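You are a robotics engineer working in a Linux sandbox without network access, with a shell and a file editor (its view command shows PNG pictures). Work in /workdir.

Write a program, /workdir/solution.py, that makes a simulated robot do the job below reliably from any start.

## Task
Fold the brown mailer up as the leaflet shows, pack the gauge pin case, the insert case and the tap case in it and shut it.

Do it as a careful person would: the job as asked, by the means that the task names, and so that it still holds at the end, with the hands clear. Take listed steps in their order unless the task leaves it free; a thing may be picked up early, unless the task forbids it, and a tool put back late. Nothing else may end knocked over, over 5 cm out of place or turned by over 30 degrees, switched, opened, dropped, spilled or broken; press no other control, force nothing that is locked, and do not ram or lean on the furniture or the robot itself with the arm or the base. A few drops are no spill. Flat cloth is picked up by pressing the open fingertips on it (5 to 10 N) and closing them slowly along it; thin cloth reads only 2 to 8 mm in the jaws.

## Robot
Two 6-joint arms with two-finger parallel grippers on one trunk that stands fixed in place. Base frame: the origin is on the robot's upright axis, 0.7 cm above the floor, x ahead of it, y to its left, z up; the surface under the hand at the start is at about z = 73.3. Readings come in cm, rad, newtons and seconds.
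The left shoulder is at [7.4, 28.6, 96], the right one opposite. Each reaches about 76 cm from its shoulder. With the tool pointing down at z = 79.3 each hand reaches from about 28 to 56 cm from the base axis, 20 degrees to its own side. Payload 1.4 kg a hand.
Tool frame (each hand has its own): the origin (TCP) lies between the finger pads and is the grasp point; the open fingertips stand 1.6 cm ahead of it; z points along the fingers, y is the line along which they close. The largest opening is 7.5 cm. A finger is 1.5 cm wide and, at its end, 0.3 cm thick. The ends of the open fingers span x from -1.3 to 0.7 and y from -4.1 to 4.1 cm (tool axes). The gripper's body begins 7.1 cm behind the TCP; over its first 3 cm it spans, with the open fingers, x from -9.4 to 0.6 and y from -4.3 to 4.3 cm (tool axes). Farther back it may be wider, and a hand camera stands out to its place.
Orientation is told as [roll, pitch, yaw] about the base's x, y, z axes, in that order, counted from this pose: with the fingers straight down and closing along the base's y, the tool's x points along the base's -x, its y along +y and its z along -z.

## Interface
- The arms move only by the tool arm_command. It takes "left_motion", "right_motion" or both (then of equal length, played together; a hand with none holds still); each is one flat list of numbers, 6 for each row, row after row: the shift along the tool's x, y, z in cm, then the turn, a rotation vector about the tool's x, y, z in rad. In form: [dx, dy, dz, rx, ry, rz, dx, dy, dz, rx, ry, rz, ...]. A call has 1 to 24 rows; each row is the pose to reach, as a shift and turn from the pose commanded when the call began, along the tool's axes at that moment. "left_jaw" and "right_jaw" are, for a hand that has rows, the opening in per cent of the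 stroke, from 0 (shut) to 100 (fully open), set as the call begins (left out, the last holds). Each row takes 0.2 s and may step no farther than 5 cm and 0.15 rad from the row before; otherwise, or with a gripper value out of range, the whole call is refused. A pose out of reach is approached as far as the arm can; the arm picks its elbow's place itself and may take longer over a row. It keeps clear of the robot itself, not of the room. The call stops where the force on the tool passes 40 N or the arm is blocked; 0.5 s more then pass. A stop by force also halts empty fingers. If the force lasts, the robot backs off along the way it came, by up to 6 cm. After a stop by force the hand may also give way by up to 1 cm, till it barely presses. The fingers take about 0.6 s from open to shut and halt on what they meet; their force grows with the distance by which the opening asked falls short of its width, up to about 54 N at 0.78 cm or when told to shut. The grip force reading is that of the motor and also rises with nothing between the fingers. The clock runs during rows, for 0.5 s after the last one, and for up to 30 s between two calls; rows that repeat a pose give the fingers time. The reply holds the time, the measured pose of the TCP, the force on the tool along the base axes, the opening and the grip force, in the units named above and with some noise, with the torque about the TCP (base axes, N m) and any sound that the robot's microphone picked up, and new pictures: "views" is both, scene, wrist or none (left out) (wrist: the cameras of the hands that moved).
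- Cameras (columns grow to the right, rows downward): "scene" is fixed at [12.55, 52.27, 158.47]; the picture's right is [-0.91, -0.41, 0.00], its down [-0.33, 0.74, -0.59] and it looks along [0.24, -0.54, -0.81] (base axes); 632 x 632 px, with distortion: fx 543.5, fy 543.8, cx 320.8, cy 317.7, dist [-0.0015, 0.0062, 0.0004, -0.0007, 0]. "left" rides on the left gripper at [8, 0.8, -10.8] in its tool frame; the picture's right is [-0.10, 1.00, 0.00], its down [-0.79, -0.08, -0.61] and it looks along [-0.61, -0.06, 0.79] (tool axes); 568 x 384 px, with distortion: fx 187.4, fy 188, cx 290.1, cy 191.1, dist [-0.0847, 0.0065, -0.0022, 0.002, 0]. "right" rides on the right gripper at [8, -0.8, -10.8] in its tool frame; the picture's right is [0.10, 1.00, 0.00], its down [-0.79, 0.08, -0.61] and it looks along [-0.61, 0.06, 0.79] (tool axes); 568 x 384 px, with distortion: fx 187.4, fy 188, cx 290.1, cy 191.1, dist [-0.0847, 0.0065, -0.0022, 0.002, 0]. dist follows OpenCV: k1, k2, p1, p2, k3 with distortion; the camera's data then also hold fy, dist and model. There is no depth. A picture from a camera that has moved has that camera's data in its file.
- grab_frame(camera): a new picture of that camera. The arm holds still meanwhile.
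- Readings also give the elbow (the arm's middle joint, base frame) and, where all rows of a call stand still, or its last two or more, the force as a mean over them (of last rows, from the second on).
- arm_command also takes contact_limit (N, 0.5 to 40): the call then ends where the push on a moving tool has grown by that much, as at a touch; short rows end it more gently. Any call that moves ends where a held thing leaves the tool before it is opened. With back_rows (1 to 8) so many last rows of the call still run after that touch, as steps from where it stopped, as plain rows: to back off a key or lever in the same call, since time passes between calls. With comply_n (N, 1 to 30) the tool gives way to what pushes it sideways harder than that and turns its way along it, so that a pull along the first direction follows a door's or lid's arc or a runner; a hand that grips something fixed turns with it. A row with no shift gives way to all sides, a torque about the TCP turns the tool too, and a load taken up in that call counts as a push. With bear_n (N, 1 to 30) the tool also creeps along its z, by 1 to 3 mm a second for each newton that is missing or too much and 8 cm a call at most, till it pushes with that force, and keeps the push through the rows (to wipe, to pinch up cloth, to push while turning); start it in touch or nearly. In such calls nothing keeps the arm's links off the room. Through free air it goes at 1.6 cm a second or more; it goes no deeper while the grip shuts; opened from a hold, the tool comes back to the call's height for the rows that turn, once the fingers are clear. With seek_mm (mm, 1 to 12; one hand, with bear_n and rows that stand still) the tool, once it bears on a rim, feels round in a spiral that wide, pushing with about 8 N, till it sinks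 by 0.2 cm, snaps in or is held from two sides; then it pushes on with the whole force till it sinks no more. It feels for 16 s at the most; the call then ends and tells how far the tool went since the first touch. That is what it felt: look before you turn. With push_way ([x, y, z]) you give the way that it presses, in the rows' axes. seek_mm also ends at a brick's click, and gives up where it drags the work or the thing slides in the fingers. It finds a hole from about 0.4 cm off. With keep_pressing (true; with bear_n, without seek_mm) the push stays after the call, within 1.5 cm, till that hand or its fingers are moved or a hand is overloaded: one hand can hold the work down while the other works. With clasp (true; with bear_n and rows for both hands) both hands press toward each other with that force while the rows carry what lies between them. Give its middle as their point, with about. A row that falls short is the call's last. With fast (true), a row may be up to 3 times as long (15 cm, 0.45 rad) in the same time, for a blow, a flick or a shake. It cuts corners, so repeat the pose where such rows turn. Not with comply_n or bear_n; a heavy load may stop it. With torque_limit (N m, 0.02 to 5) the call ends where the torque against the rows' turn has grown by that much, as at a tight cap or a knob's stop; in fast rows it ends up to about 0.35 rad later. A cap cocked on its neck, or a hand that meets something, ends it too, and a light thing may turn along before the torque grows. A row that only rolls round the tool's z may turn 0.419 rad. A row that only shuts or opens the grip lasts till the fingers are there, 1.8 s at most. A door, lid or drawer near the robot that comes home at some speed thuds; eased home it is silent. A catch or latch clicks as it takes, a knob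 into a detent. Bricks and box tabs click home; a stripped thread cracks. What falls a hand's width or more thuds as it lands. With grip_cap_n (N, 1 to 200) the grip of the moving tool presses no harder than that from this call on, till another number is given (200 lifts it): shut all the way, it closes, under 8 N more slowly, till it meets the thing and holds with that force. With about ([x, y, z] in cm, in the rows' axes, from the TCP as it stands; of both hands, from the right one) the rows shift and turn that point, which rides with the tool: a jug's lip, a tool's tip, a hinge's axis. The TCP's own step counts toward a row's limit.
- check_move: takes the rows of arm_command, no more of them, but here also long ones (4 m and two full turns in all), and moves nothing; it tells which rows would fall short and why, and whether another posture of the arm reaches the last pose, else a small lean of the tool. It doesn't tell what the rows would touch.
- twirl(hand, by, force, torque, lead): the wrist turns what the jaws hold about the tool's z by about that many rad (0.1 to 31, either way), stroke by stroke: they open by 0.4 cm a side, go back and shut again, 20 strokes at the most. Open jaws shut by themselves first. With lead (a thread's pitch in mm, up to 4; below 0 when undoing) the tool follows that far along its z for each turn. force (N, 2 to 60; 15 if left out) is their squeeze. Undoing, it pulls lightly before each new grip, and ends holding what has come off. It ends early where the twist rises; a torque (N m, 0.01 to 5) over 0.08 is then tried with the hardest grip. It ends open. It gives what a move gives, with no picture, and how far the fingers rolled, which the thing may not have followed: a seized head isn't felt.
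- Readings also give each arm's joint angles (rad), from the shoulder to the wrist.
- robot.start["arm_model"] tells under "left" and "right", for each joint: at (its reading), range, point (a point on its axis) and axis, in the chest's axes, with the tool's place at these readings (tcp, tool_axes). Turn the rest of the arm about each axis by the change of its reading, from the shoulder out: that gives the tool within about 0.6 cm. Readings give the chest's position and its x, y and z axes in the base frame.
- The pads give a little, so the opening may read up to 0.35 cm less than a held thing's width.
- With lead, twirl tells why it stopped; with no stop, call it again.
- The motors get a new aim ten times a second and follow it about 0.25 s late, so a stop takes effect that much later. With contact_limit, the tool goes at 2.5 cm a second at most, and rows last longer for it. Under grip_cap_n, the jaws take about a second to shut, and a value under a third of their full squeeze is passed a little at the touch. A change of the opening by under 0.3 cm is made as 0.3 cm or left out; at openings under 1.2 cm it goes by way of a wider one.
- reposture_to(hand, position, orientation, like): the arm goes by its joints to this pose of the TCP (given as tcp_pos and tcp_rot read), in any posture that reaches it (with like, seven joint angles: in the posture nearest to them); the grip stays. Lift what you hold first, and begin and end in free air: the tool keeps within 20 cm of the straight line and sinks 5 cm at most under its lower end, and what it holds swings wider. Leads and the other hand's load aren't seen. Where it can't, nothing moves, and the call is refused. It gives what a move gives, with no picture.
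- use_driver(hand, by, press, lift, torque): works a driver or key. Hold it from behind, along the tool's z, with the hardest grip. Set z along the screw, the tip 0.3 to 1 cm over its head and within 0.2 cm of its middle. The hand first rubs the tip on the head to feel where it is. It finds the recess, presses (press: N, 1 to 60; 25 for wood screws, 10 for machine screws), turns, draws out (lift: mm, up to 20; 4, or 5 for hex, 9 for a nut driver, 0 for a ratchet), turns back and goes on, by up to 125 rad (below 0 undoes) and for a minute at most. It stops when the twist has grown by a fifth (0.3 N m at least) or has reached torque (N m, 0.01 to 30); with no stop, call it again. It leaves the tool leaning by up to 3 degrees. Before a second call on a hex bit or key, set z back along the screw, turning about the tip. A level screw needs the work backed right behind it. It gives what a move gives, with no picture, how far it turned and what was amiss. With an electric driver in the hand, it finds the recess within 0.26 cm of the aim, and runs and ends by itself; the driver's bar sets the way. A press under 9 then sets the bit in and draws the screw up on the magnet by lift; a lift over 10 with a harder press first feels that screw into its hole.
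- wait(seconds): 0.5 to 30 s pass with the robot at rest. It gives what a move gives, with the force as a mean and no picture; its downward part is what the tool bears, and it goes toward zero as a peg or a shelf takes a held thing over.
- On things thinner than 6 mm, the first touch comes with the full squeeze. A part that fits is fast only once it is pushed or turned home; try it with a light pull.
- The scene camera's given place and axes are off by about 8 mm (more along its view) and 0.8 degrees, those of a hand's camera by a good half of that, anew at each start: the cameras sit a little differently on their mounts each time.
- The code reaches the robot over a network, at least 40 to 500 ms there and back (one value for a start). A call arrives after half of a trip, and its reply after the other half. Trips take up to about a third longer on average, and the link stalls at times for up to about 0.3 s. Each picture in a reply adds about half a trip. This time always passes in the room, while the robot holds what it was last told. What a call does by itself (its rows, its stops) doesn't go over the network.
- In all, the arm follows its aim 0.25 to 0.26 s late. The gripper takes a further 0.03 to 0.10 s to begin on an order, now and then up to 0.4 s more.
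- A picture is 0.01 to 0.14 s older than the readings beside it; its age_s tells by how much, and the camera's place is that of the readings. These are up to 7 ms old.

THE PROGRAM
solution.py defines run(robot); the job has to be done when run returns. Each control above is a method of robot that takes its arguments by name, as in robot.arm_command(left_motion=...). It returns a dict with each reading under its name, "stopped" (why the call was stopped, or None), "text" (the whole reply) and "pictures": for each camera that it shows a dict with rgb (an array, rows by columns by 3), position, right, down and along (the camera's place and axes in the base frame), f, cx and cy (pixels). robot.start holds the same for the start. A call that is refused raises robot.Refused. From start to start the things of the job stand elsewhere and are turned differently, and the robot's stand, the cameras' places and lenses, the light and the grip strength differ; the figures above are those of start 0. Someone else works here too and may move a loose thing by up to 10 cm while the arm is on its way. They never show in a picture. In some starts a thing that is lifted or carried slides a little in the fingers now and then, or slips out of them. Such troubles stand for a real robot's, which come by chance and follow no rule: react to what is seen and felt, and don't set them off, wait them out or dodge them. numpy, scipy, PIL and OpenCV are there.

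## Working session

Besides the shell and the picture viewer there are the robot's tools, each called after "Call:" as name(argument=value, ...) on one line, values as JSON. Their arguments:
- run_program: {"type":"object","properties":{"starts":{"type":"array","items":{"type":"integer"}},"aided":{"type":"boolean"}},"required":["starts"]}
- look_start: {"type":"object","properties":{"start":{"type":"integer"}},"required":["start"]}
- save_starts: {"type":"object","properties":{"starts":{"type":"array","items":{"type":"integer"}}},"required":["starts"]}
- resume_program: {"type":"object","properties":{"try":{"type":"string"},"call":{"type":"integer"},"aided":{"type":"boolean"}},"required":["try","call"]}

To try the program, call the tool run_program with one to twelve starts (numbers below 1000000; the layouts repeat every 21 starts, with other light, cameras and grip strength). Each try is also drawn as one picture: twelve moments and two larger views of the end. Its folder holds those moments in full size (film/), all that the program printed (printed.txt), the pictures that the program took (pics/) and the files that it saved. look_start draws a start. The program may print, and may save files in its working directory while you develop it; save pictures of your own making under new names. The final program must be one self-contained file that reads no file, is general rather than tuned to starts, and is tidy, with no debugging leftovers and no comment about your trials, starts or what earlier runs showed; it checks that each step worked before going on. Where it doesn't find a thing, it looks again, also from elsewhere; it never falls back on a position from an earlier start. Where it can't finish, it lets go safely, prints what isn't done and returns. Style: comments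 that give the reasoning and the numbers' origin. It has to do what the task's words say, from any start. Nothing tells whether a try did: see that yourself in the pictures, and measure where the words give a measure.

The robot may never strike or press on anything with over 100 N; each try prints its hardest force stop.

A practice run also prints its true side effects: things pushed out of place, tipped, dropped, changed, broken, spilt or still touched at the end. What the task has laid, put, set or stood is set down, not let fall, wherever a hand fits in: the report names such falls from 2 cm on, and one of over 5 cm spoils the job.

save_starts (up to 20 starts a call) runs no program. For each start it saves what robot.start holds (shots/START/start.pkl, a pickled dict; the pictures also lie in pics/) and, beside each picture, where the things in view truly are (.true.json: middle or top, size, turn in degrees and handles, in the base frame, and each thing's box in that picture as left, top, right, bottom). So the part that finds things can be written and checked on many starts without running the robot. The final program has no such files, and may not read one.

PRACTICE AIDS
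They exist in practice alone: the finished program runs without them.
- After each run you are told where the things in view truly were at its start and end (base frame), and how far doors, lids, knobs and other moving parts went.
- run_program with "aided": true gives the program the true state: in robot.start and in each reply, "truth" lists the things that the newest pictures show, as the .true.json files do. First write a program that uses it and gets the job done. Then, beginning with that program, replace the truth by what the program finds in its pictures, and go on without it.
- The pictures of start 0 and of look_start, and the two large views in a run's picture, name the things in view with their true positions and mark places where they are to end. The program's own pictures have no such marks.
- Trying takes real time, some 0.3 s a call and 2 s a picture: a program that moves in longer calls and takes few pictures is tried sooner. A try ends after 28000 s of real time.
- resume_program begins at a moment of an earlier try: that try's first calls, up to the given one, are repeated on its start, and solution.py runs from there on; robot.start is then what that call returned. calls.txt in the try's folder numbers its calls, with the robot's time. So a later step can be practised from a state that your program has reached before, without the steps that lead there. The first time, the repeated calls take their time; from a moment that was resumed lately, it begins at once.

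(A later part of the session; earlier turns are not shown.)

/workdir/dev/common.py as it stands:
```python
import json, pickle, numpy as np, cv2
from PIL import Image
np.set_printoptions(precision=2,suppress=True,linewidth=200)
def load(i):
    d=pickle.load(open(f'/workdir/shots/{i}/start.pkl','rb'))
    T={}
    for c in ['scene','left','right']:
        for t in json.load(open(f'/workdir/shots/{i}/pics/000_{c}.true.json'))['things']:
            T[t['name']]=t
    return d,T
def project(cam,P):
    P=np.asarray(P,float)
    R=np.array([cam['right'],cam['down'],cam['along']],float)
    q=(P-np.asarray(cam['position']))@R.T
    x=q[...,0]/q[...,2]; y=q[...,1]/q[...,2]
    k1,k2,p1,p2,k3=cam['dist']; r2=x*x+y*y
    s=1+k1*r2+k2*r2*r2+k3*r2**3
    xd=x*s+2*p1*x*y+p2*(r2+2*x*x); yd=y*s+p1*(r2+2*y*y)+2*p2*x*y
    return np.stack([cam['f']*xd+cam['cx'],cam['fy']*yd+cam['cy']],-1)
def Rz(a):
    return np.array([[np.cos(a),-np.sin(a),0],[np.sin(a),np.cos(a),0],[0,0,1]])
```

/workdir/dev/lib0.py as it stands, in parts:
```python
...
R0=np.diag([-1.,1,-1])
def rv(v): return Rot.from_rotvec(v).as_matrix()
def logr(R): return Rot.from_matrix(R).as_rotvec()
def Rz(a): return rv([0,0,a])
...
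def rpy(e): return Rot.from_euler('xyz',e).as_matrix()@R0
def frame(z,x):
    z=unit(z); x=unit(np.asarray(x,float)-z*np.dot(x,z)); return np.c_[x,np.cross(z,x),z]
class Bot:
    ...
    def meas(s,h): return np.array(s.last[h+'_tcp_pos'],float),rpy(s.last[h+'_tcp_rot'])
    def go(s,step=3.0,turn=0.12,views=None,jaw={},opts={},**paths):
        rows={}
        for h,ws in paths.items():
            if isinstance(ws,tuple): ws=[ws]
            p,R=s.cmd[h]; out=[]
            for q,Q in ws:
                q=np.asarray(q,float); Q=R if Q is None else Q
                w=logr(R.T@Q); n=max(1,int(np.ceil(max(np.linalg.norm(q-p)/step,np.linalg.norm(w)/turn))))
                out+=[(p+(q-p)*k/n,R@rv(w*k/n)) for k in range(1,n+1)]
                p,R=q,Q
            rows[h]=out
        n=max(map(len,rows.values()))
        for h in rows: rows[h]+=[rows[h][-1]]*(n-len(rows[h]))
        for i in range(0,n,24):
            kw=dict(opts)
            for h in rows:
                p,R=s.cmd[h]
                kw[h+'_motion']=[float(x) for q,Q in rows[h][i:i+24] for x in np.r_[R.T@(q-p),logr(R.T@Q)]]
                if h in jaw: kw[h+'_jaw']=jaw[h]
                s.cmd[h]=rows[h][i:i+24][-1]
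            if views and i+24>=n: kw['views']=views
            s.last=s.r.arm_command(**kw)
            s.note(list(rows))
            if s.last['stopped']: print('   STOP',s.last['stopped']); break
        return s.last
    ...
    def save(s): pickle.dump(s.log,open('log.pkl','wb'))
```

View /workdir/tmp/a.png

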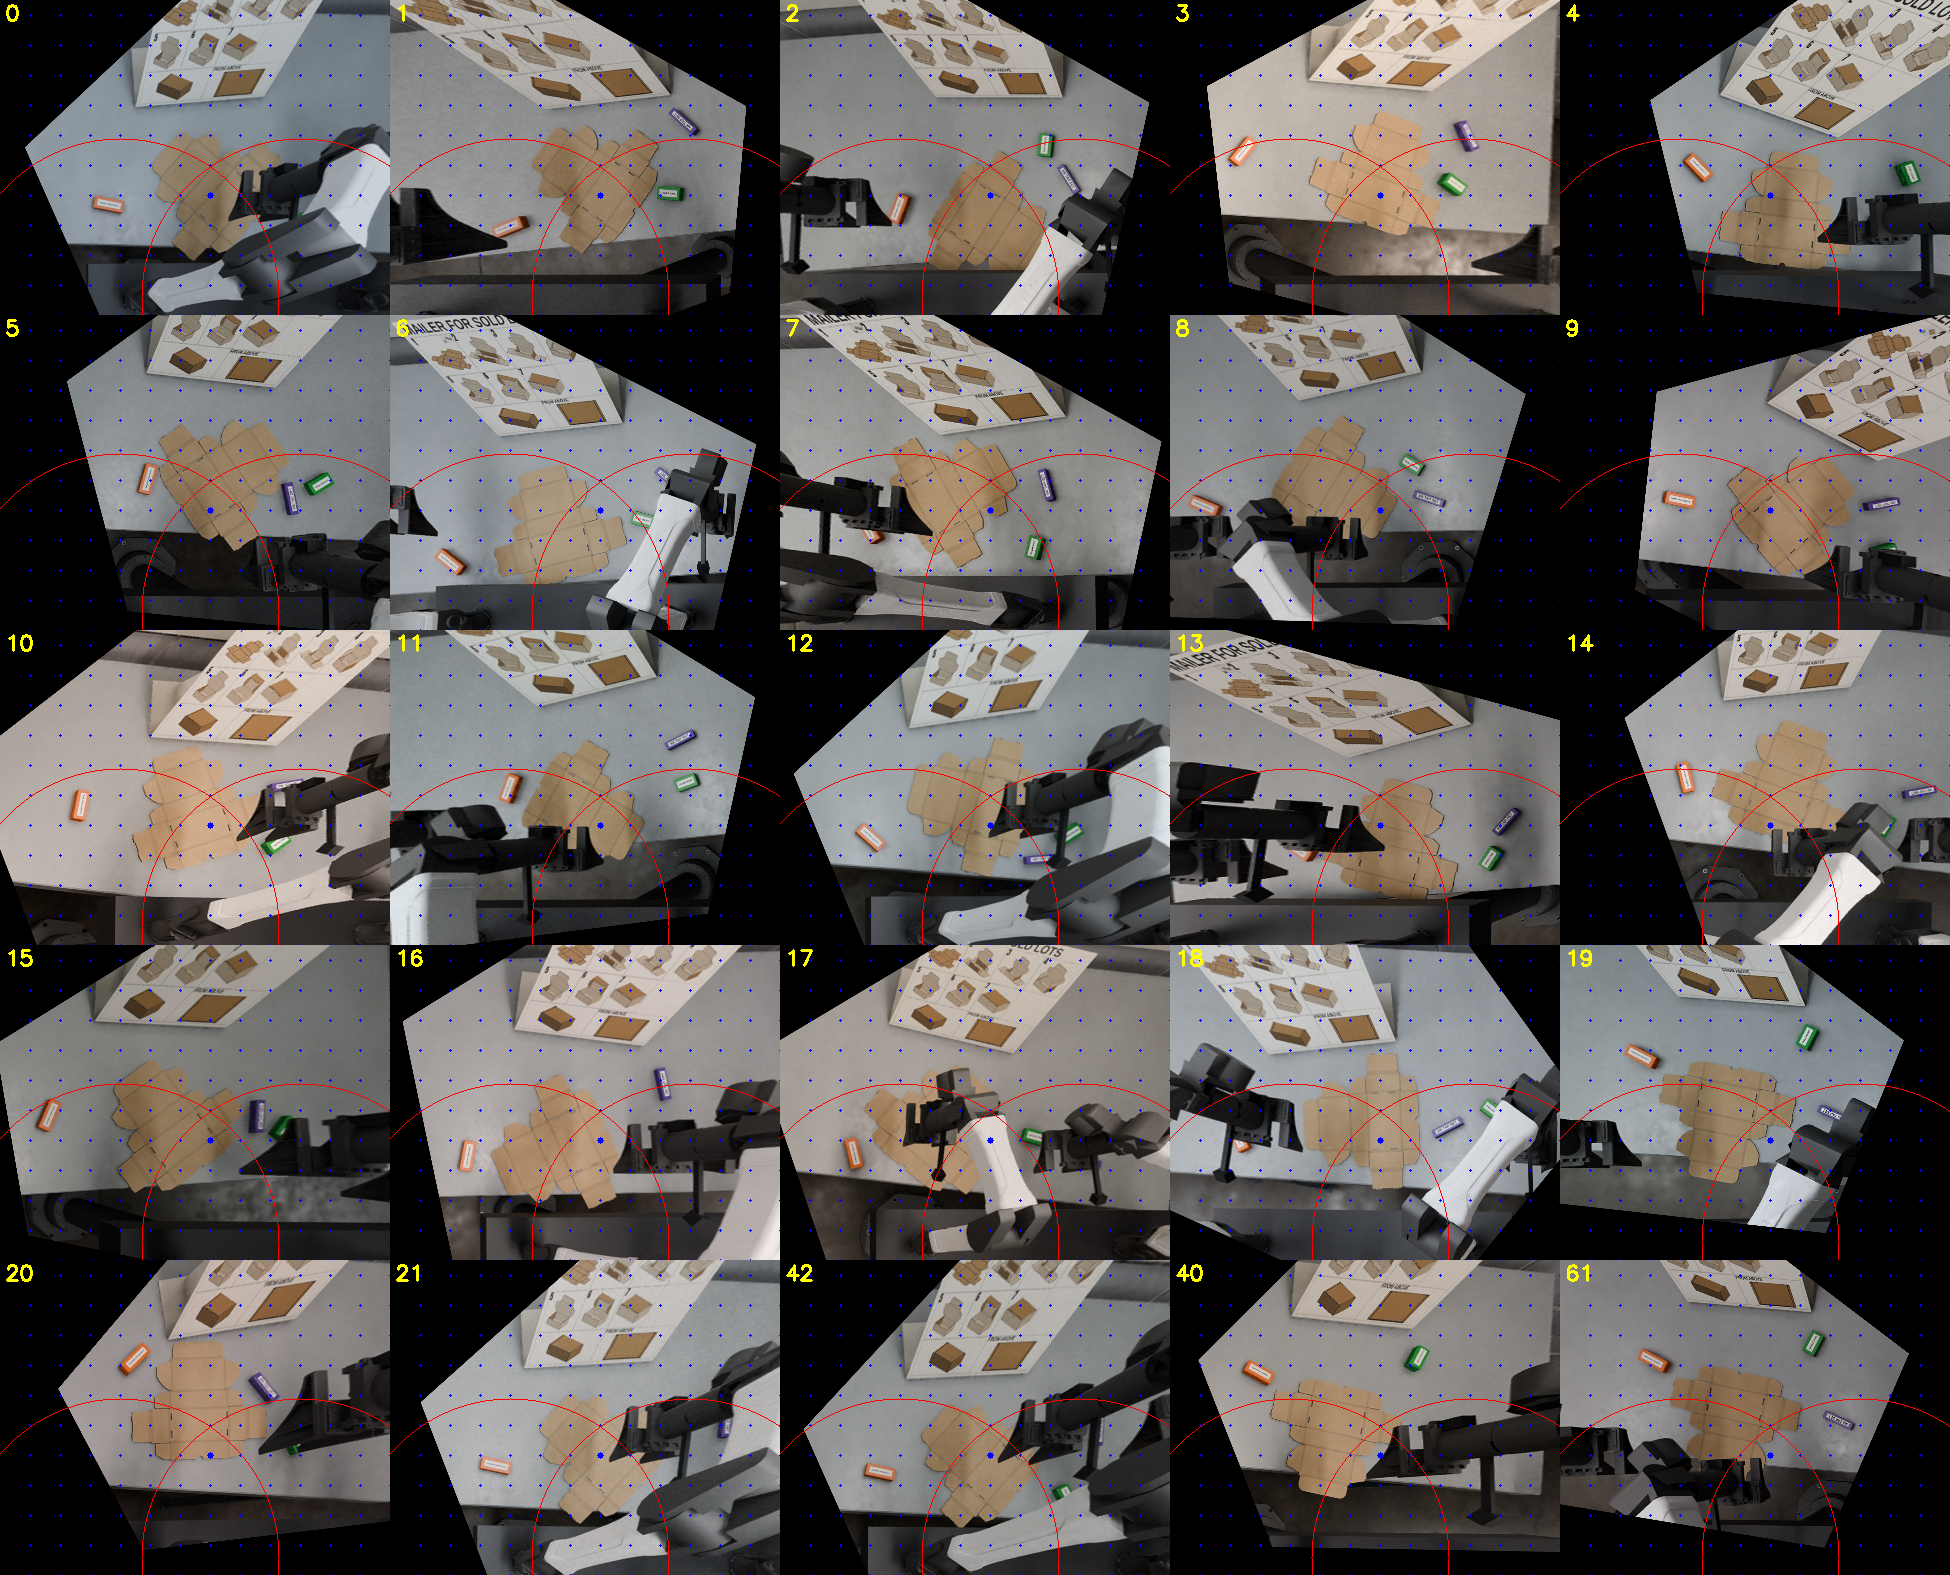

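```bash
cd /workdir
cat > dev/kin.py <<'E'
SIDE={'left':1,'right':-1}
QLO=np.array([-2.58,-1.535,0.035,-1.535,0.035,-2.059]); QHI=np.array([3.01,2.059,3.054,1.535,3.106,2.059])
WRIST=np.array([-4.4,0,-16.63]); UP=np.array([0,0,1.])
def fk(h,q,pts=False):
    s=SIDE[h]; az=-s*q[0]; e=np.array([np.cos(az),np.sin(az),0])
    d=lambda a:np.cos(a)*e+np.sin(a)*UP
    p1=np.array([6,30*s,96.])+2*e; p2=p1+26.4*d(np.pi/2-q[1]); p3=p2+25.225*d(1.811-q[1]-q[2])
    a=np.pi/2-q[1]-q[2]-q[3]; w=p3+7.4*d(a)
    R=frame(d(a),-d(a+np.pi/2))@rv([-s*(q[4]-np.pi/2),0,0])@rv([0,0,-s*q[5]])
    if pts: return p1,p2,p3,w,d(a+np.pi/2)
    return w-R@WRIST,R
def ik(h,p,R):
    s=SIDE[h]; w=p+R@WRIST-[6,30*s,96.]; az=np.arctan2(w[1],w[0])
    e=np.array([np.cos(az),np.sin(az),0]); z=R[:,2]
    a=np.arctan2(z@e,-z[2])-np.pi/2
    d=lambda a:np.cos(a)*e+np.sin(a)*UP
    L=frame(d(a),-d(a+np.pi/2)).T@R
    q5=np.pi/2-s*np.arctan2(-L[1,2],L[2,2]); q6=-s*np.arctan2(-L[0,1],L[0,0])
    u=w-2*e-7.4*d(a); r=np.linalg.norm(u)
    c=(r*r-26.4**2-25.225**2)/(2*26.4*25.225); b=np.arccos(np.clip(c,-1,1))
    e1=np.arctan2(u[2],u@e)+np.arctan2(25.225*np.sin(b),26.4+25.225*np.cos(b))
    q2=np.pi/2-e1; q3=1.811-q2-(e1-b); q=np.array([-s*az,q2,q3,np.pi/2-a-q2-q3,q5,q6])
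    return q,min((q-QLO).min(),(QHI-q).min(),(51.6-r)/20)
E
cat > dev/t.py <<'E'
exec(open('lib0.py').read()); exec(open('kin.py').read())
L=pickle.load(open('../runs/003_start20/log.pkl','rb'))
for d in L[::3]:
  for h in SIDE:
    q=np.delete(d[h+'_joint angles'],2); p,R=fk(h,q)
    print(h,p-d[h+'_tcp_pos'],logr(R.T@rpy(d[h+'_tcp_rot'])),ik(h,p,R)[0]-q)
E
cd dev; python3 t.py
cat > aid.py <<'E'
def truth(b):
    T={t['name'].replace('brown mailer ',''):t for t in b.last['truth']}
    b.T=getattr(b,'T',{}); b.T.update(T); return T
def short(n): return ''.join(w[0] for w in n.split()).upper() if n!='lid' else 'LID'
def show(b,tag=''):
    T=truth(b); m=T.get('brown mailer',{})
    print('    >>',tag,m.get('centre'),m.get('yaw'),m.get('tilt'),' '.join(f"{short(n)}={t['now']:.0f}" for n,t in sorted(T.items()) if 'now' in t and abs(t['now'])>=1))
def mframe(b):
    T=truth(b); m=T['brown mailer']; return np.array(m['centre'])-[0,0,.15],Rz(np.radians(m['yaw']))
def tool(F,tip,z,x):
    R=F[1]@frame(z,x); return F[0]+F[1]@np.asarray(tip,float)-1.6*R[:,2],R
def settle(b,h,T,n=3,tol=.1,**kw):
    b.go(**{h:[T,T]},**kw)
    for k in range(n):
        p,R=b.meas(h); e=T[0]+1.6*T[1][:,2]-p-1.6*R[:,2]
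        if np.linalg.norm(e)<tol: break
        c=(b.cmd[h][0]+e,b.cmd[h][1]); b.go(**{h:[c,c]})
    return b.cmd[h][0]-T[0]
def sind(a): return np.sin(np.radians(a))
def cosd(a): return np.cos(np.radians(a))
E
python3 - <<'E'
s=open('lib0.py').read()
s=s.replace("            rows[h]=out\n","            rows[h]=out\n            for o in out:\n                if ik(h,*o)[1]<0: raise RuntimeError(f'unreachable {h} {o[0]} {ik(h,*o)}')\n")
open('lib0.py','w').write(s)
E
cat > e2.py <<'E'
def run(robot):
    b=Bot(robot)
    try:
        F=mframe(b); D=[0,0,-1]
        b.go(right=([30,-30,95],R0),left=tool(F,[0,0,10],D,[0,-1,0]),views='both')
        b.go(left=tool(F,[0,0,1.5],D,[0,-1,0]))
        b.go(left=tool(F,[0,0,-1.5],D,[0,-1,0]),step=.7)
        G=(np.array([39,0,F[0][2]]),Rz(-np.pi/2))
        b.go(left=tool(G,[0,0,-1.5],D,[0,-1,0]),step=1,views='both'); show(b,'dragged')
        b.go(left=tool(G,[0,0,8],D,[0,-1,0]),views='both'); show(b)
        F=mframe(b)
        z=[0,sind(35),-cosd(35)]; x=[-1,0,0]
        b.go(left=tool(F,[-8,-12.5,6],z,x),jaw={'left':0})
        zr=[-sind(25),0,-cosd(25)]
        b.go(right=tool(F,[8,1,8],zr,[1,0,0]))
        b.go(right=tool(F,[8,1,1],zr,[1,0,0]))
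        b.go(right=tool(F,[8,1,-3],zr,[1,0,0]),step=.7)
        b.go(left=tool(F,[-8,-12.8,1],z,x))
        b.go(left=tool(F,[-8,-12.8,-.6],z,x),step=.5,views='both'); show(b)
        b.go(left=tool(F,[-8,-9.5,-.4],z,x),step=.5,views='both'); show(b,'pushed')
        for a in (20,45,70,90):
            b.go(left=tool(F,[-8,-5.4-4.2*cosd(a),4.2*sind(a)],z,x),step=.5,views='scene'); show(b,a)
        for y in (-8,-10,-5.4,-3,-6,-9,-4,-1,-6,-9):
            b.go(left=tool(F,[-8,y,3 if y>-10 else 1.5],z,x),step=.5,views='scene'); show(b,y)
        b.last=robot.wait(seconds=20); b.go(left=b.cmd['left'],views='both'); show(b,'waited')
    finally: b.save()
E
cat lib0.py kin.py aid.py e2.py > ../solution.py
```

```text
left [ 0.01  0.02 -0.  ] [-0. -0.  0.] [ 0.  0. -0.  0.  0.  0.]
right [-0.    0.01  0.02] [ 0.  0. -0.] [-0. -0.  0.  0.  0. -0.]
left [-0.01  0.03 -0.01] [-0. -0. -0.] [ 0. -0.  0. -0.  0.  0.]
right [ 0.04 -0.    0.04] [-0.  0. -0.] [ 0.  0.  0. -0.  0.  0.]
left [-0.03  0.    0.01] [ 0.  0. -0.] [ 0. -0.  0. -0.  0.  0.]
right [ 0.04 -0.    0.04] [-0.  0. -0.] [ 0.  0.  0. -0.  0.  0.]
left [0.04 0.01 0.02] [0. 0. 0.] [ 0. -0.  0.  0.  0.  0.]
right [ 0.04 -0.    0.04] [-0.  0. -0.] [ 0.  0.  0. -0.  0.  0.]
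left [-0.09  0.01 -0.02] [ 0. -0. -0.] [ 0.  0.  0. -0.  0.  0.]
right [ 0.02 -0.    0.  ] [ 0. -0.  0.] [-0.  0.  0. -0.  0. -0.]
```

Call:
run_program(starts=[20], aided=true)

```text
start 20: the program crashed; ended at 0 s after 0 calls; force stops 0; side effects: none; picture: runs/005_start20/film.png
truly, at the start (base frame, cm): brown mailer middle [47.7, 3.8, 74.3], turned -89.0 degrees; gauge pin case middle [41.5, -27.0, 75.0], turned 24.0 degrees; brown mailer inside top [48.1, 3.8, 74.4], turned -89.0 degrees; insert case middle [68.5, 25.6, 74.9], turned 134.0 degrees; tap case middle [58.8, -16.6, 74.9], turned -140.0 degrees; brown mailer right front ear middle [39.8, -8.3, 74.3], turned to -0.0 degrees (shut 90.0, open 0.0); brown mailer right inner wall middle [48.1, -15.4, 74.3], turned to 0.0 degrees (shut 90.0, open 0.0); brown mailer right wall top middle [48.0, -12.2, 74.3], turned to 0.0 degrees (shut 90.0, open 0.0); brown mailer right outer wall middle [48.0, -8.9, 74.3], turned to -0.0 degrees (shut 90.0, open 0.0); brown mailer left front ear middle [39.2, 15.5, 74.3], turned to -0.0 degrees (shut 90.0, open 0.0); brown mailer front wall middle [39.4, 3.6, 74.3], turned to 0.0 degrees (shut 90.0, open 0.0); brown mailer right back ear middle [56.1, -7.9, 74.3], turned to 0.0 degrees (shut 90.0, open 0.0); brown mailer left outer wall middle [47.4, 16.5, 74.3], turned to -0.0 degrees (shut 90.0, open 0.0); brown mailer left wall top middle [47.3, 19.8, 74.3], turned to 0.0 degrees (shut 90.0, open 0.0); brown mailer left inner wall middle [47.2, 23.0, 74.3], turned to 0.0 degrees (shut 90.0, open 0.0); brown mailer back wall middle [56.0, 4.0, 74.3], turned to -0.0 degrees (shut 90.0, open 0.0)
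truly, at the end (base frame, cm): brown mailer middle [47.7, 3.8, 74.3], turned -89.0 degrees; gauge pin case middle [41.5, -27.0, 75.0], turned 24.0 degrees; brown mailer inside top [48.1, 3.8, 74.4], turned -89.0 degrees; insert case middle [68.5, 25.6, 74.9], turned 134.0 degrees; tap case middle [58.8, -16.6, 74.9], turned -140.0 degrees; brown mailer right front ear middle [39.8, -8.3, 74.3], turned to -0.0 degrees (shut 90.0, open 0.0); brown mailer right inner wall middle [48.1, -15.4, 74.3], turned to 0.0 degrees (shut 90.0, open 0.0); brown mailer right wall top middle [48.0, -12.2, 74.3], turned to 0.0 degrees (shut 90.0, open 0.0); brown mailer right outer wall middle [48.0, -8.9, 74.3], turned to -0.0 degrees (shut 90.0, open 0.0); brown mailer left front ear middle [39.2, 15.5, 74.3], turned to -0.0 degrees (shut 90.0, open 0.0); brown mailer front wall middle [39.4, 3.6, 74.3], turned to 0.0 degrees (shut 90.0, open 0.0); brown mailer right back ear middle [56.1, -7.9, 74.3], turned to 0.0 degrees (shut 90.0, open 0.0); brown mailer left outer wall middle [47.4, 16.5, 74.3], turned to -0.0 degrees (shut 90.0, open 0.0); brown mailer left wall top middle [47.3, 19.8, 74.3], turned to 0.0 degrees (shut 90.0, open 0.0); brown mailer left inner wall middle [47.2, 23.0, 74.3], turned to 0.0 degrees (shut 90.0, open 0.0); brown mailer back wall middle [56.0, 4.0, 74.3], turned to -0.0 degrees (shut 90.0, open 0.0)
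truly, parts that move: brown mailer right front ear turns from 90 (shut) to 0 (open) degrees: -0 at the start, -0 to -0 on the way, -0 at the end; brown mailer right inner wall turns from 90 (shut) to 0 (open) degrees: 0 at the start, 0 to 0 on the way, 0 at the end; brown mailer right wall top turns from 90 (shut) to 0 (open) degrees: 0 at the start, 0 to 0 on the way, 0 at the end; brown mailer right outer wall turns from 90 (shut) to 0 (open) degrees: -0 at the start, -0 to -0 on the way, -0 at the end; brown mailer left front ear turns from 90 (shut) to 0 (open) degrees: -0 at the start, -0 to -0 on the way, -0 at the end; brown mailer front wall turns from 90 (shut) to 0 (open) degrees: 0 at the start, 0 to 0 on the way, 0 at the end; brown mailer right back ear turns from 90 (shut) to 0 (open) degrees: 0 at the start, 0 to 0 on the way, 0 at the end; brown mailer left outer wall turns from 90 (shut) to 0 (open) degrees: -0 at the start, -0 to -0 on the way, -0 at the end
Traceback (most recent call last):
  File "solution.py", line 99, in run
    b.go(right=([30,-30,95],R0),left=tool(F,[0,0,10],D,[0,-1,0]),views='both')
    ~~~~^^^^^^^^^^^^^^^^^^^^^^^^^^^^^^^^^^^^^^^^^^^^^^^^^^^^^^^^^^^^^^^^^^^^^^
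  File "solution.py", line 29, in go
    if ik(h,*o)[1]<0: raise RuntimeError(f'unreachable {h} {o[0]} {ik(h,*o)}')
                      ^^^^^^^^^^^^^^^^^^^^^^^^^^^^^^^^^^^^^^^^^^^^^^^^^^^^^^^^
RuntimeError: unreachable left [47.7   3.8  85.75] (array([0.52, 1.31, 0.24, 1.59, 1.57, 0.53]), np.float64(-0.060791851804827955))
```

```bash
cd /workdir/dev; cat > dry.py <<'E'
import sys,runpy,copy,os
from common import *
from scipy.spatial.transform import Rotation as Rot
g=runpy.run_path('/workdir/solution.py'); os.chdir('/workdir/tmp')
class Dry:
    def __init__(s,i,pose):
        s.start,T=load(i); s.start['truth']=list(T.values()); s.d=dict(s.start); s.pose=pose; s.n=0
    def arm_command(s,**k):
        d=dict(s.d); s.n+=1
        for h in ('left','right'):
            if h+'_motion' in k:
                m=np.array(k[h+'_motion'][-6:]); R=g['rpy'](d[h+'_tcp_rot'])
                d[h+'_tcp_pos']=d[h+'_tcp_pos']+R@m[:3]; d[h+'_tcp_rot']=Rot.from_matrix(R@g['rv'](m[3:])@g['R0']).as_euler('xyz')
        if s.n>=s.pose[3]:
            d['truth']=copy.deepcopy(d['truth']); d['truth'][0]['centre'][:2]=s.pose[:2]; d['truth'][0]['yaw']=s.pose[2]
        s.d=d; return d
    def wait(s,**k): return s.d
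    grab_frame=wait
g['run'](Dry(int(sys.argv[1]),[float(a) for a in sys.argv[2:]]))
E
sed -i 's/F=mframe(b); D=\[0,0,-1\]/F=mframe(b); D=[0,.3,-1]/' e2.py; cat lib0.py kin.py aid.py e2.py > ../solution.py; python3 dry.py 20 39 0 -90 4 | tail -3
```

```text
    >> -9 [39.0, 0.0, 74.3] -90.0 0 
27 0.0 l cmd [29.08  8.   78.46] err [-0.  0.  0.] [0. 0. 0.] F [0.2, -0.4, -0.5] w 7.49
    >> waited [39.0, 0.0, 74.3] -90.0 0 
```

Call:
run_program(starts=[20], aided=true)

```text
start 20: the program ran to its end; ended at 72 s after 28 calls; force stops 1, the hardest at 40 N; side effects: lot mailer is still touched; picture: runs/006_start20/film.png
truly, at the start (base frame, cm): brown mailer middle [47.7, 3.8, 74.3], turned -89.0 degrees; gauge pin case middle [41.5, -27.0, 75.0], turned 24.0 degrees; brown mailer inside top [48.1, 3.8, 74.4], turned -89.0 degrees; insert case middle [68.5, 25.6, 74.9], turned 134.0 degrees; tap case middle [58.8, -16.6, 74.9], turned -140.0 degrees; brown mailer right front ear middle [39.8, -8.3, 74.3], turned to -0.0 degrees (shut 90.0, open 0.0); brown mailer right inner wall middle [48.1, -15.4, 74.3], turned to 0.0 degrees (shut 90.0, open 0.0); brown mailer right wall top middle [48.0, -12.2, 74.3], turned to 0.0 degrees (shut 90.0, open 0.0); brown mailer right outer wall middle [48.0, -8.9, 74.3], turned to -0.0 degrees (shut 90.0, open 0.0); brown mailer left front ear middle [39.2, 15.5, 74.3], turned to -0.0 degrees (shut 90.0, open 0.0); brown mailer front wall middle [39.4, 3.6, 74.3], turned to 0.0 degrees (shut 90.0, open 0.0); brown mailer right back ear middle [56.1, -7.9, 74.3], turned to 0.0 degrees (shut 90.0, open 0.0); brown mailer left outer wall middle [47.4, 16.5, 74.3], turned to -0.0 degrees (shut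 90.0, open 0.0); brown mailer left wall top middle [47.3, 19.8, 74.3], turned to 0.0 degrees (shut 90.0, open 0.0); brown mailer left inner wall middle [47.2, 23.0, 74.3], turned to 0.0 degrees (shut 90.0, open 0.0); brown mailer back wall middle [56.0, 4.0, 74.3], turned to -0.0 degrees (shut 90.0, open 0.0)
truly, at the end (base frame, cm): brown mailer middle [43.5, 1.1, 74.3], turned -86.0 degrees; gauge pin case middle [41.5, -27.0, 75.0], turned 24.0 degrees; brown mailer inside top [43.9, 1.1, 74.4], turned -86.0 degrees; insert case middle [68.5, 25.6, 74.9], turned 134.0 degrees; tap case middle [58.8, -16.6, 74.9], turned -140.0 degrees; brown mailer right outer wall middle [44.4, -11.6, 74.3], turned to 0.0 degrees (shut 90.0, open 0.0); brown mailer left front ear middle [34.5, 12.3, 74.3], turned to 0.0 degrees (shut 90.0, open 0.0); brown mailer right wall top middle [44.6, -14.9, 74.3], turned to -0.0 degrees (shut 90.0, open 0.0); brown mailer right back ear middle [52.5, -10.1, 74.3], turned to 0.0 degrees (shut 90.0, open 0.0); brown mailer front wall middle [35.2, 0.5, 74.3], turned to 0.0 degrees (shut 90.0, open 0.0); brown mailer right front ear middle [36.2, -11.3, 74.3], turned to 0.0 degrees (shut 90.0, open 0.0); brown mailer right inner wall middle [44.9, -18.0, 74.3], turned to -0.0 degrees (shut 90.0, open 0.0); brown mailer back wall middle [51.8, 1.7, 74.3], turned to 0.0 degrees (shut 90.0, open 0.0); brown mailer left outer wall middle [42.5, 13.8, 74.3], turned to -0.0 degrees (shut 90.0, open 0.0); brown mailer left wall top middle [42.3, 17.0, 74.3], turned to -0.0 degrees (shut 90.0, open 0.0); brown mailer right lid wing middle [60.7, -8.5, 74.3], turned to 0.0 degrees (shut 90.0, open 0.0)
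truly, parts that move: brown mailer right front ear turns from 90 (shut) to 0 (open) degrees: -0 at the start, -0 to -0 on the way, 0 at the end; brown mailer right inner wall turns from 90 (shut) to 0 (open) degrees: 0 at the start, 0 to 0 on the way, -0 at the end; brown mailer right wall top turns from 90 (shut) to 0 (open) degrees: 0 at the start, 0 to 0 on the way, -0 at the end; brown mailer right outer wall turns from 90 (shut) to 0 (open) degrees: -0 at the start, -0 to -0 on the way, 0 at the end; brown mailer left front ear turns from 90 (shut) to 0 (open) degrees: -0 at the start, -0 to -0 on the way, 0 at the end; brown mailer front wall turns from 90 (shut) to 0 (open) degrees: 0 at the start, 0 to 0 on the way, 0 at the end; brown mailer right back ear turns from 90 (shut) to 0 (open) degrees: 0 at the start, 0 to 0 on the way, 0 at the end; brown mailer left outer wall turns from 90 (shut) to 0 (open) degrees: -0 at the start, -0 to -0 on the way, -0 at the end
34 -0.55  0.09] F [-3.6, 0.3, 8.4] w 0.0
    >>  [43.3, 1.1, 74.3] -85.0 0 
12 23.8 l cmd [32.22  8.06 75.06] err [-1.61 -0.66  1.25] [ 1.1 -0.1 -1.8] F [0.0, -1.1, -0.4] w 0.0
   STOP stopped in row 7 (left hand): the force on the tool passed its limit at 40 N (the readings are from after the stop); the commanded pose is now the measured one
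    >> pushed [43.5, 1.1, 74.3] -86.0 0 
13 25.3 l cmd [32.38  8.07 76.9 ] err [-2.16 -0.04  0.3 ] [ 2.69  0.99 -1.9 ] F [1.4, -0.4, -4.0] w 0.0
    >> 20 [43.5, 1.1, 74.3] -86.0 0 
14 26.7 l cmd [33.35  8.16 78.43] err [-2.36  0.09  0.17] [ 2.64  0.88 -1.5 ] F [-0.3, -0.3, -3.7] w 0.0
    >> 45 [43.5, 1.1, 74.3] -86.0 0 
15 28.1 l cmd [34.88  8.29 79.41] err [-2.53 -0.    0.03] [ 2.74  1.   -1.5 ] F [-1.0, -0.2, -3.6] w 0.0
    >> 70 [43.5, 1.1, 74.3] -86.0 0 
16 29.4 l cmd [36.31  8.42 79.66] err [-2.39 -0.22  0.41] [ 2.35  0.8  -1.39] F [-1.1, 1.0, -2.6] w 0.0
    >> 90 [43.5, 1.1, 74.3] -86.0 0 
17 31.2 l cmd [33.72  8.19 78.46] err [-1.93 -0.2   0.73] [ 2.47  1.65 -2.23] F [2.1, -1.5, 0.6] w 0.0
    >> -8 [43.5, 1.1, 74.3] -86.0 0 
18 32.8 l cmd [31.73  8.02 76.96] err [-1.79 -0.66  1.54] [ 1.01  1.27 -2.36] F [1.2, 0.2, 2.5] w 0.0
    >> -10 [43.5, 1.1, 74.3] -86.0 0 
19 35.4 l cmd [36.31  8.42 78.46] err [-2.27 -0.55  1.26] [ 1.2   0.03 -1.4 ] F [-3.6, 3.9, 0.9] w 0.0
    >> -5.4 [43.5, 1.1, 74.3] -86.0 0 
20 37.1 l cmd [38.7   8.63 78.46] err [-2.42 -0.31  1.31] [ 1.7   0.35 -1.4 ] F [-4.0, 2.9, 2.0] w 0.0
    >> -3 [43.5, 1.1, 74.3] -86.0 0 
21 39.1 l cmd [35.71  8.37 78.46] err [-1.71 -0.64  0.53] [ 1.63  1.42 -2.36] F [2.7, -2.8, -2.7] w 0.0
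    >> -6 [43.5, 1.1, 74.3] -86.0 0 
22 40.9 l cmd [32.72  8.11 78.46] err [-1.82 -0.6   0.24] [ 1.78  1.72 -2.46] F [2.6, -3.6, -3.3] w 0.0
    >> -9 [43.5, 1.1, 74.3] -86.0 0 
23 43.6 l cmd [37.7   8.54 78.46] err [-2.32 -0.17  1.09] [ 2.08  0.67 -1.39] F [-4.0, 3.0, 2.4] w 0.0
    >> -4 [43.5, 1.1, 74.3] -86.0 0 
24 45.6 l cmd [40.69  8.8  78.46] err [-2.47 -0.39  1.19] [ 1.91  0.54 -1.4 ] F [-4.0, 4.6, 2.4] w 0.0
    >> -1 [43.5, 1.1, 74.3] -86.0 0 
25 48.4 l cmd [35.71  8.37 78.46] err [-1.87 -0.7   0.38] [ 1.78  1.72 -2.46] F [3.0, -4.0, -3.9] w 0.0
    >> -6 [43.5, 1.1, 74.3] -86.0 0 
26 50.2 l cmd [32.72  8.11 78.46] err [-1.8 -0.7  0.4] [ 1.78  1.72 -2.35] F [2.5, -2.8, -3.2] w 0.0
    >> -9 [43.5, 1.1, 74.3] -86.0 0 
27 71.7 l cmd [32.72  8.11 78.46] err [-1.84 -0.68  0.39] [ 1.67  1.66 -2.18] F [2.8, -3.7, -3.4] w 0.0
    >> waited [43.5, 1.1, 74.3] -86.0 0
```

```bash
cd /workdir; head -18 runs/006_start20/printed.txt; cat > dev/mont.py <<'E'
import sys,glob
from PIL import Image, ImageDraw
import numpy as np
# usage: mont.py run cols item item ...   item = 012_left or 012_scene
run=glob.glob(f'/workdir/runs/{int(sys.argv[1]):03d}_*')[0]; cols=int(sys.argv[2]); ims=[]
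for n in sys.argv[3:]:
    f=glob.glob(f'{run}/pics/{int(n[:-1]):03d}_{n[-1]}*.png')[0]
    im=Image.open(f).convert('RGB'); im=Image.fromarray((255*(np.array(im)/255)**.8).astype('uint8')); ImageDraw.Draw(im).text((3,3),n,fill='yellow'); ims.append(im)
w=max(i.width for i in ims); rows=[ims[k:k+cols] for k in range(0,len(ims),cols)]
W=Image.new('RGB',(w*cols,sum(max(i.height for i in r) for r in rows))); y=0
for r in rows:
    for k,i in enumerate(r): W.paste(i,(k*w,y))
    y+=max(i.height for i in r)
W.save('/workdir/tmp/a.png')
E
ls runs/006_start20/pics | grep png | head -20 | tr '\n' ' '; python3 dev/mont.py 6 2 11s 12s 11l 12l
```

```text
1 2.4 r cmd [ 30. -30.  95.] err [ 0.13 -0.05 -0.07] [ 0.    0.69 -0.4 ] F [5.0, 0.7, 1.5] w 7.49
1 2.4 l cmd [47.24  3.79 85.68] err [-0.49  0.67  0.02] [-0.13  1.29 -0.46] F [-6.9, 5.6, -1.2] w 7.49
2 3.7 l cmd [47.24  3.79 77.18] err [-0.09  0.34  1.05] [-0.29  0.71 -0.28] F [0.4, 0.2, 1.6] w 7.49
3 5.3 l cmd [47.24  3.79 74.18] err [ 0.41 -0.02  2.23] [-0.81 -0.62 -0.39] F [-1.3, 1.2, 5.2] w 7.49
4 7.8 l cmd [38.54  0.   74.18] err [3.98 0.09 2.3 ] [-0.12 -7.31  0.63] F [7.2, -1.9, 6.4] w 7.49
    >> dragged [44.0, 1.2, 74.3] -85.0 0 
5 9.3 l cmd [38.54 -0.   83.68] err [ 0.22  0.41 -1.02] [ 0.66 -0.09 -0.2 ] F [0.5, 0.0, -3.9] w 7.49
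    >>  [43.3, 1.0, 74.3] -85.0 0 
6 12.6 l cmd [29.24  7.8  81.46] err [-0.26  0.35 -0.71] [0.61 1.95 1.7 ] F [1.3, -4.3, -3.2] w 0.0
7 16.2 r cmd [45.05 -7.56 83.6 ] err [-0.2  -0.8   0.22] [-0.89  0.15 -2.31] F [-5.8, -2.2, -0.3] w 7.49
8 17.4 r cmd [45.05 -7.56 76.6 ] err [ 0.32 -0.37  0.92] [-0.59 -0.04 -1.32] F [0.9, -0.9, 1.8] w 7.49
9 19.1 r cmd [45.05 -7.56 72.6 ] err [ 0.64 -0.11  3.43] [-0.01 -0.89 -1.22] F [-3.0, -4.2, 14.9] w 7.49
10 20.1 l cmd [28.94  7.77 76.46] err [-0.07  0.37  0.14] [0.69 1.26 0.33] F [1.3, -0.2, 1.9] w 0.0
11 21.5 l cmd [28.94  7.77 74.86] err [ 0.16 -0.05  1.13] [ 0.34 -0.55  0.09] F [-3.6, 0.3, 8.4] w 0.0
    >>  [43.3, 1.1, 74.3] -85.0 0 
12 23.8 l cmd [32.22  8.06 75.06] err [-1.61 -0.66  1.25] [ 1.1 -0.1 -1.8] F [0.0, -1.1, -0.4] w 0.0
   STOP stopped in row 7 (left hand): the force on the tool passed its limit at 40 N (the readings are from after the stop); the commanded pose is now the measured one
    >> pushed [43.5, 1.1, 74.3] -86.0 0 
000_left.png 000_right.png 000_scene.png 001_left.png 001_right.png 001_scene.png 004_left.png 004_scene.png 005_left.png 005_scene.png 012_left.png 012_scene.png 013_left.png 013_scene.png 014_scene.png 015_scene.png 016_scene.png 017_scene.png 018_scene.png 019_scene.png Traceback (most recent call last):
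  File "/workdir/dev/mont.py", line 7, in <module>
    f=glob.glob(f'{run}/pics/{int(n[:-1]):03d}_{n[-1]}*.png')[0]
      ~~~~~~~~~~~~~~~~~~~~~~~~~~~~~~~~~~~~~~~~~~~~~~~~~~~~~~~^^^
IndexError: list index out of range
```

View /workdir/tmp/a.png

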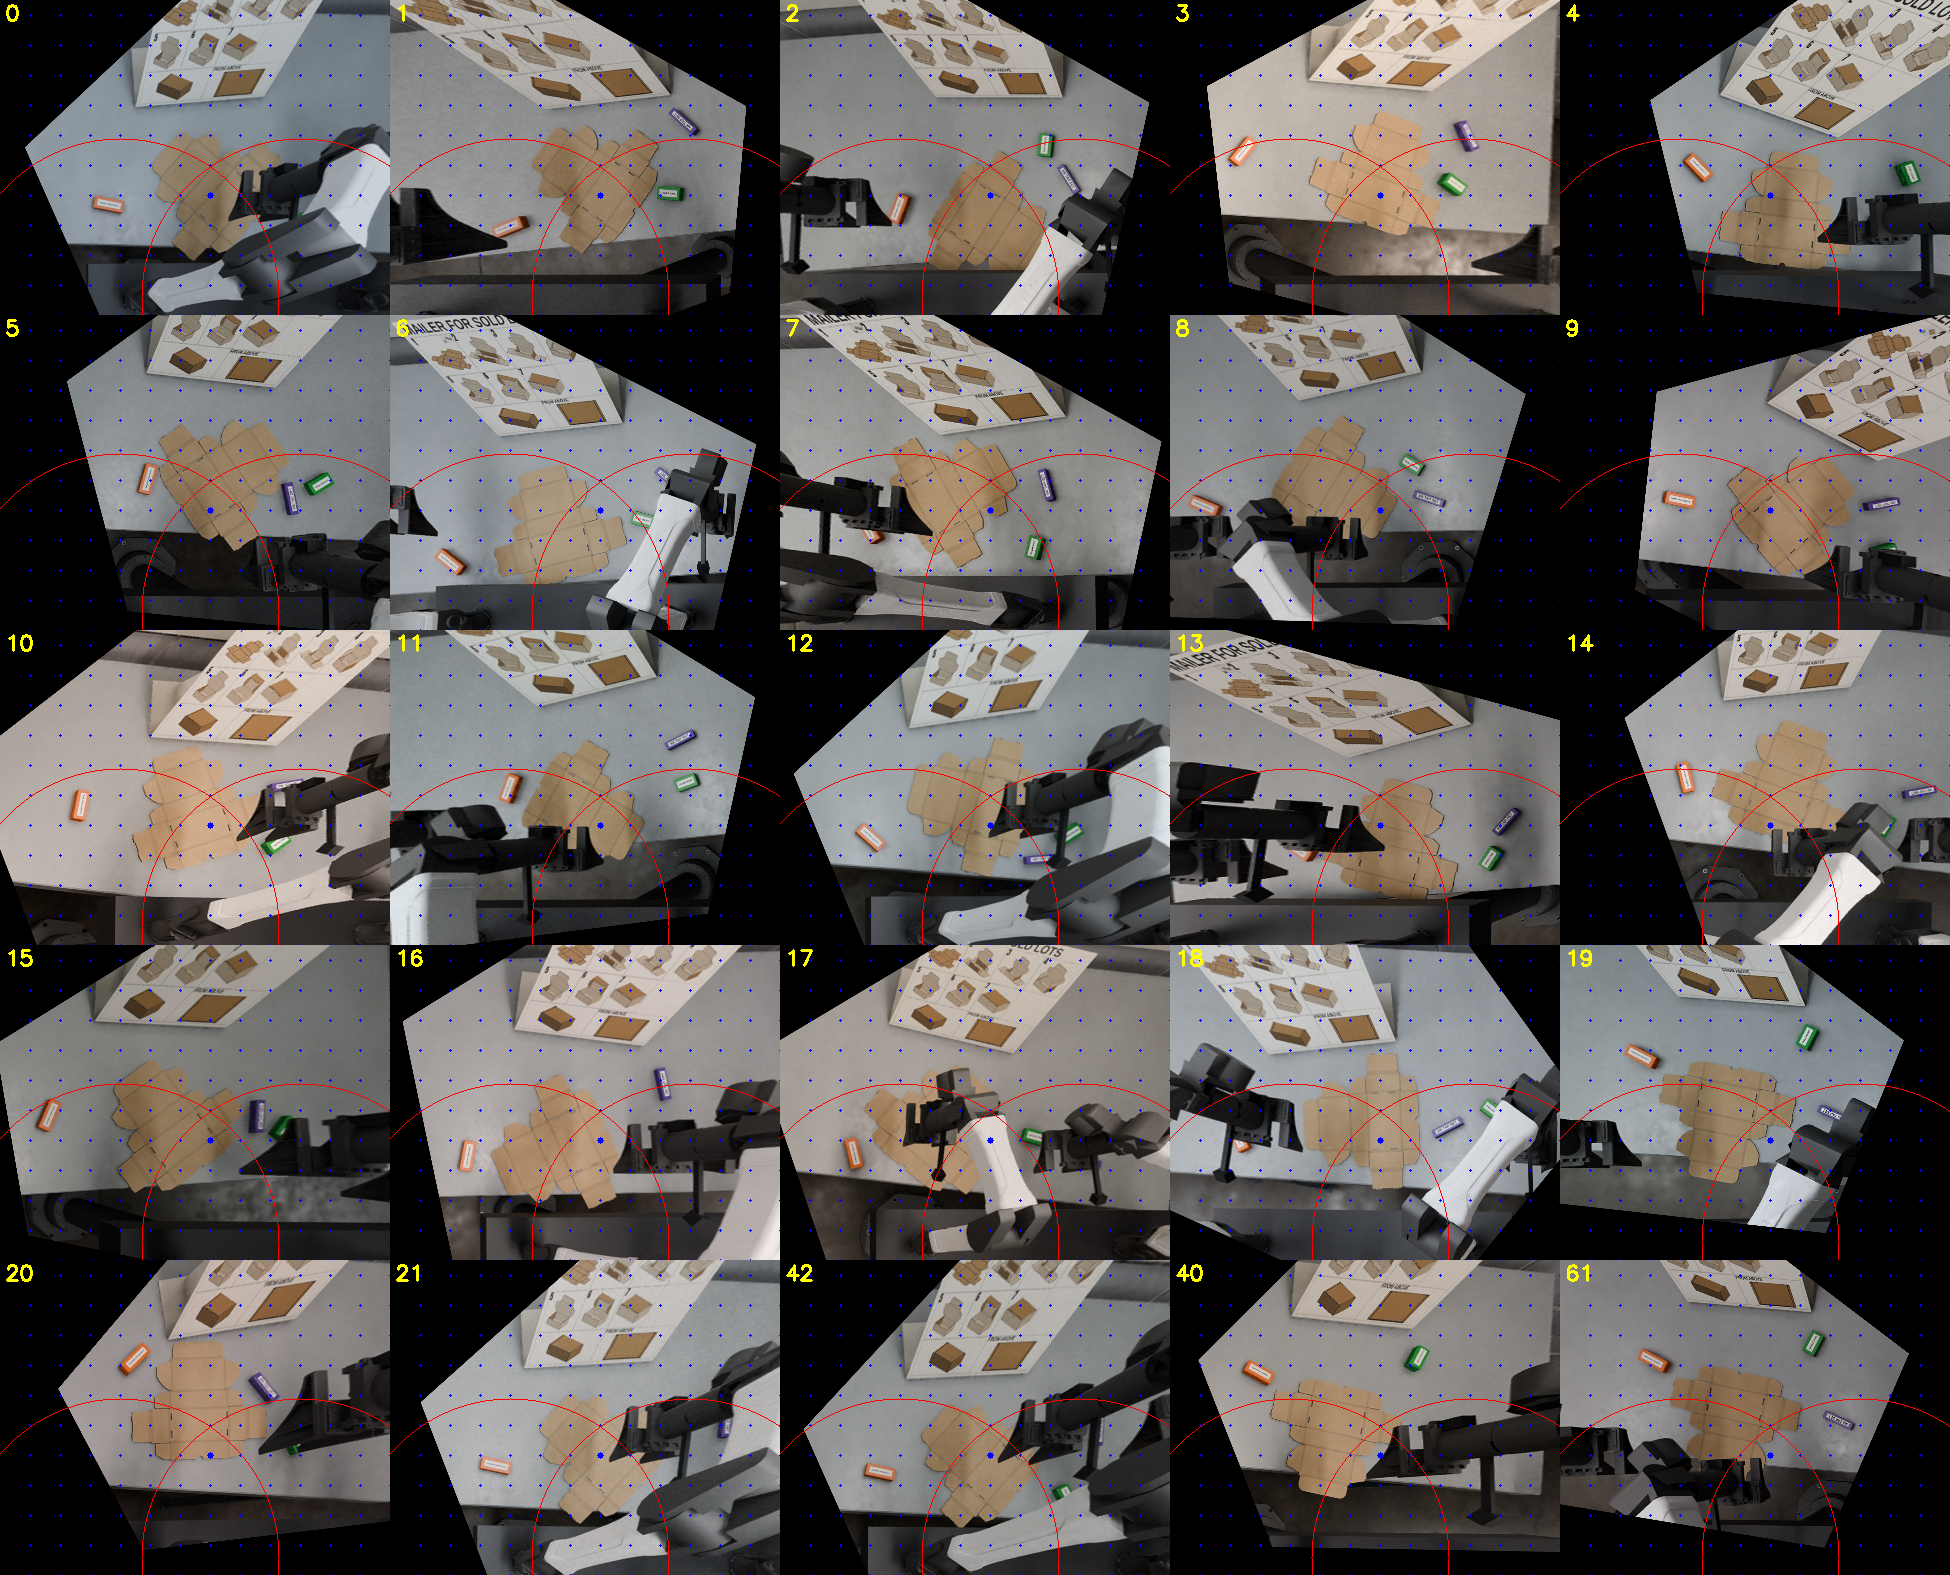

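```bash
cd /workdir; python3 dev/mont.py 6 2 12s 13s 12l 13l
```

```text
(no output)
```

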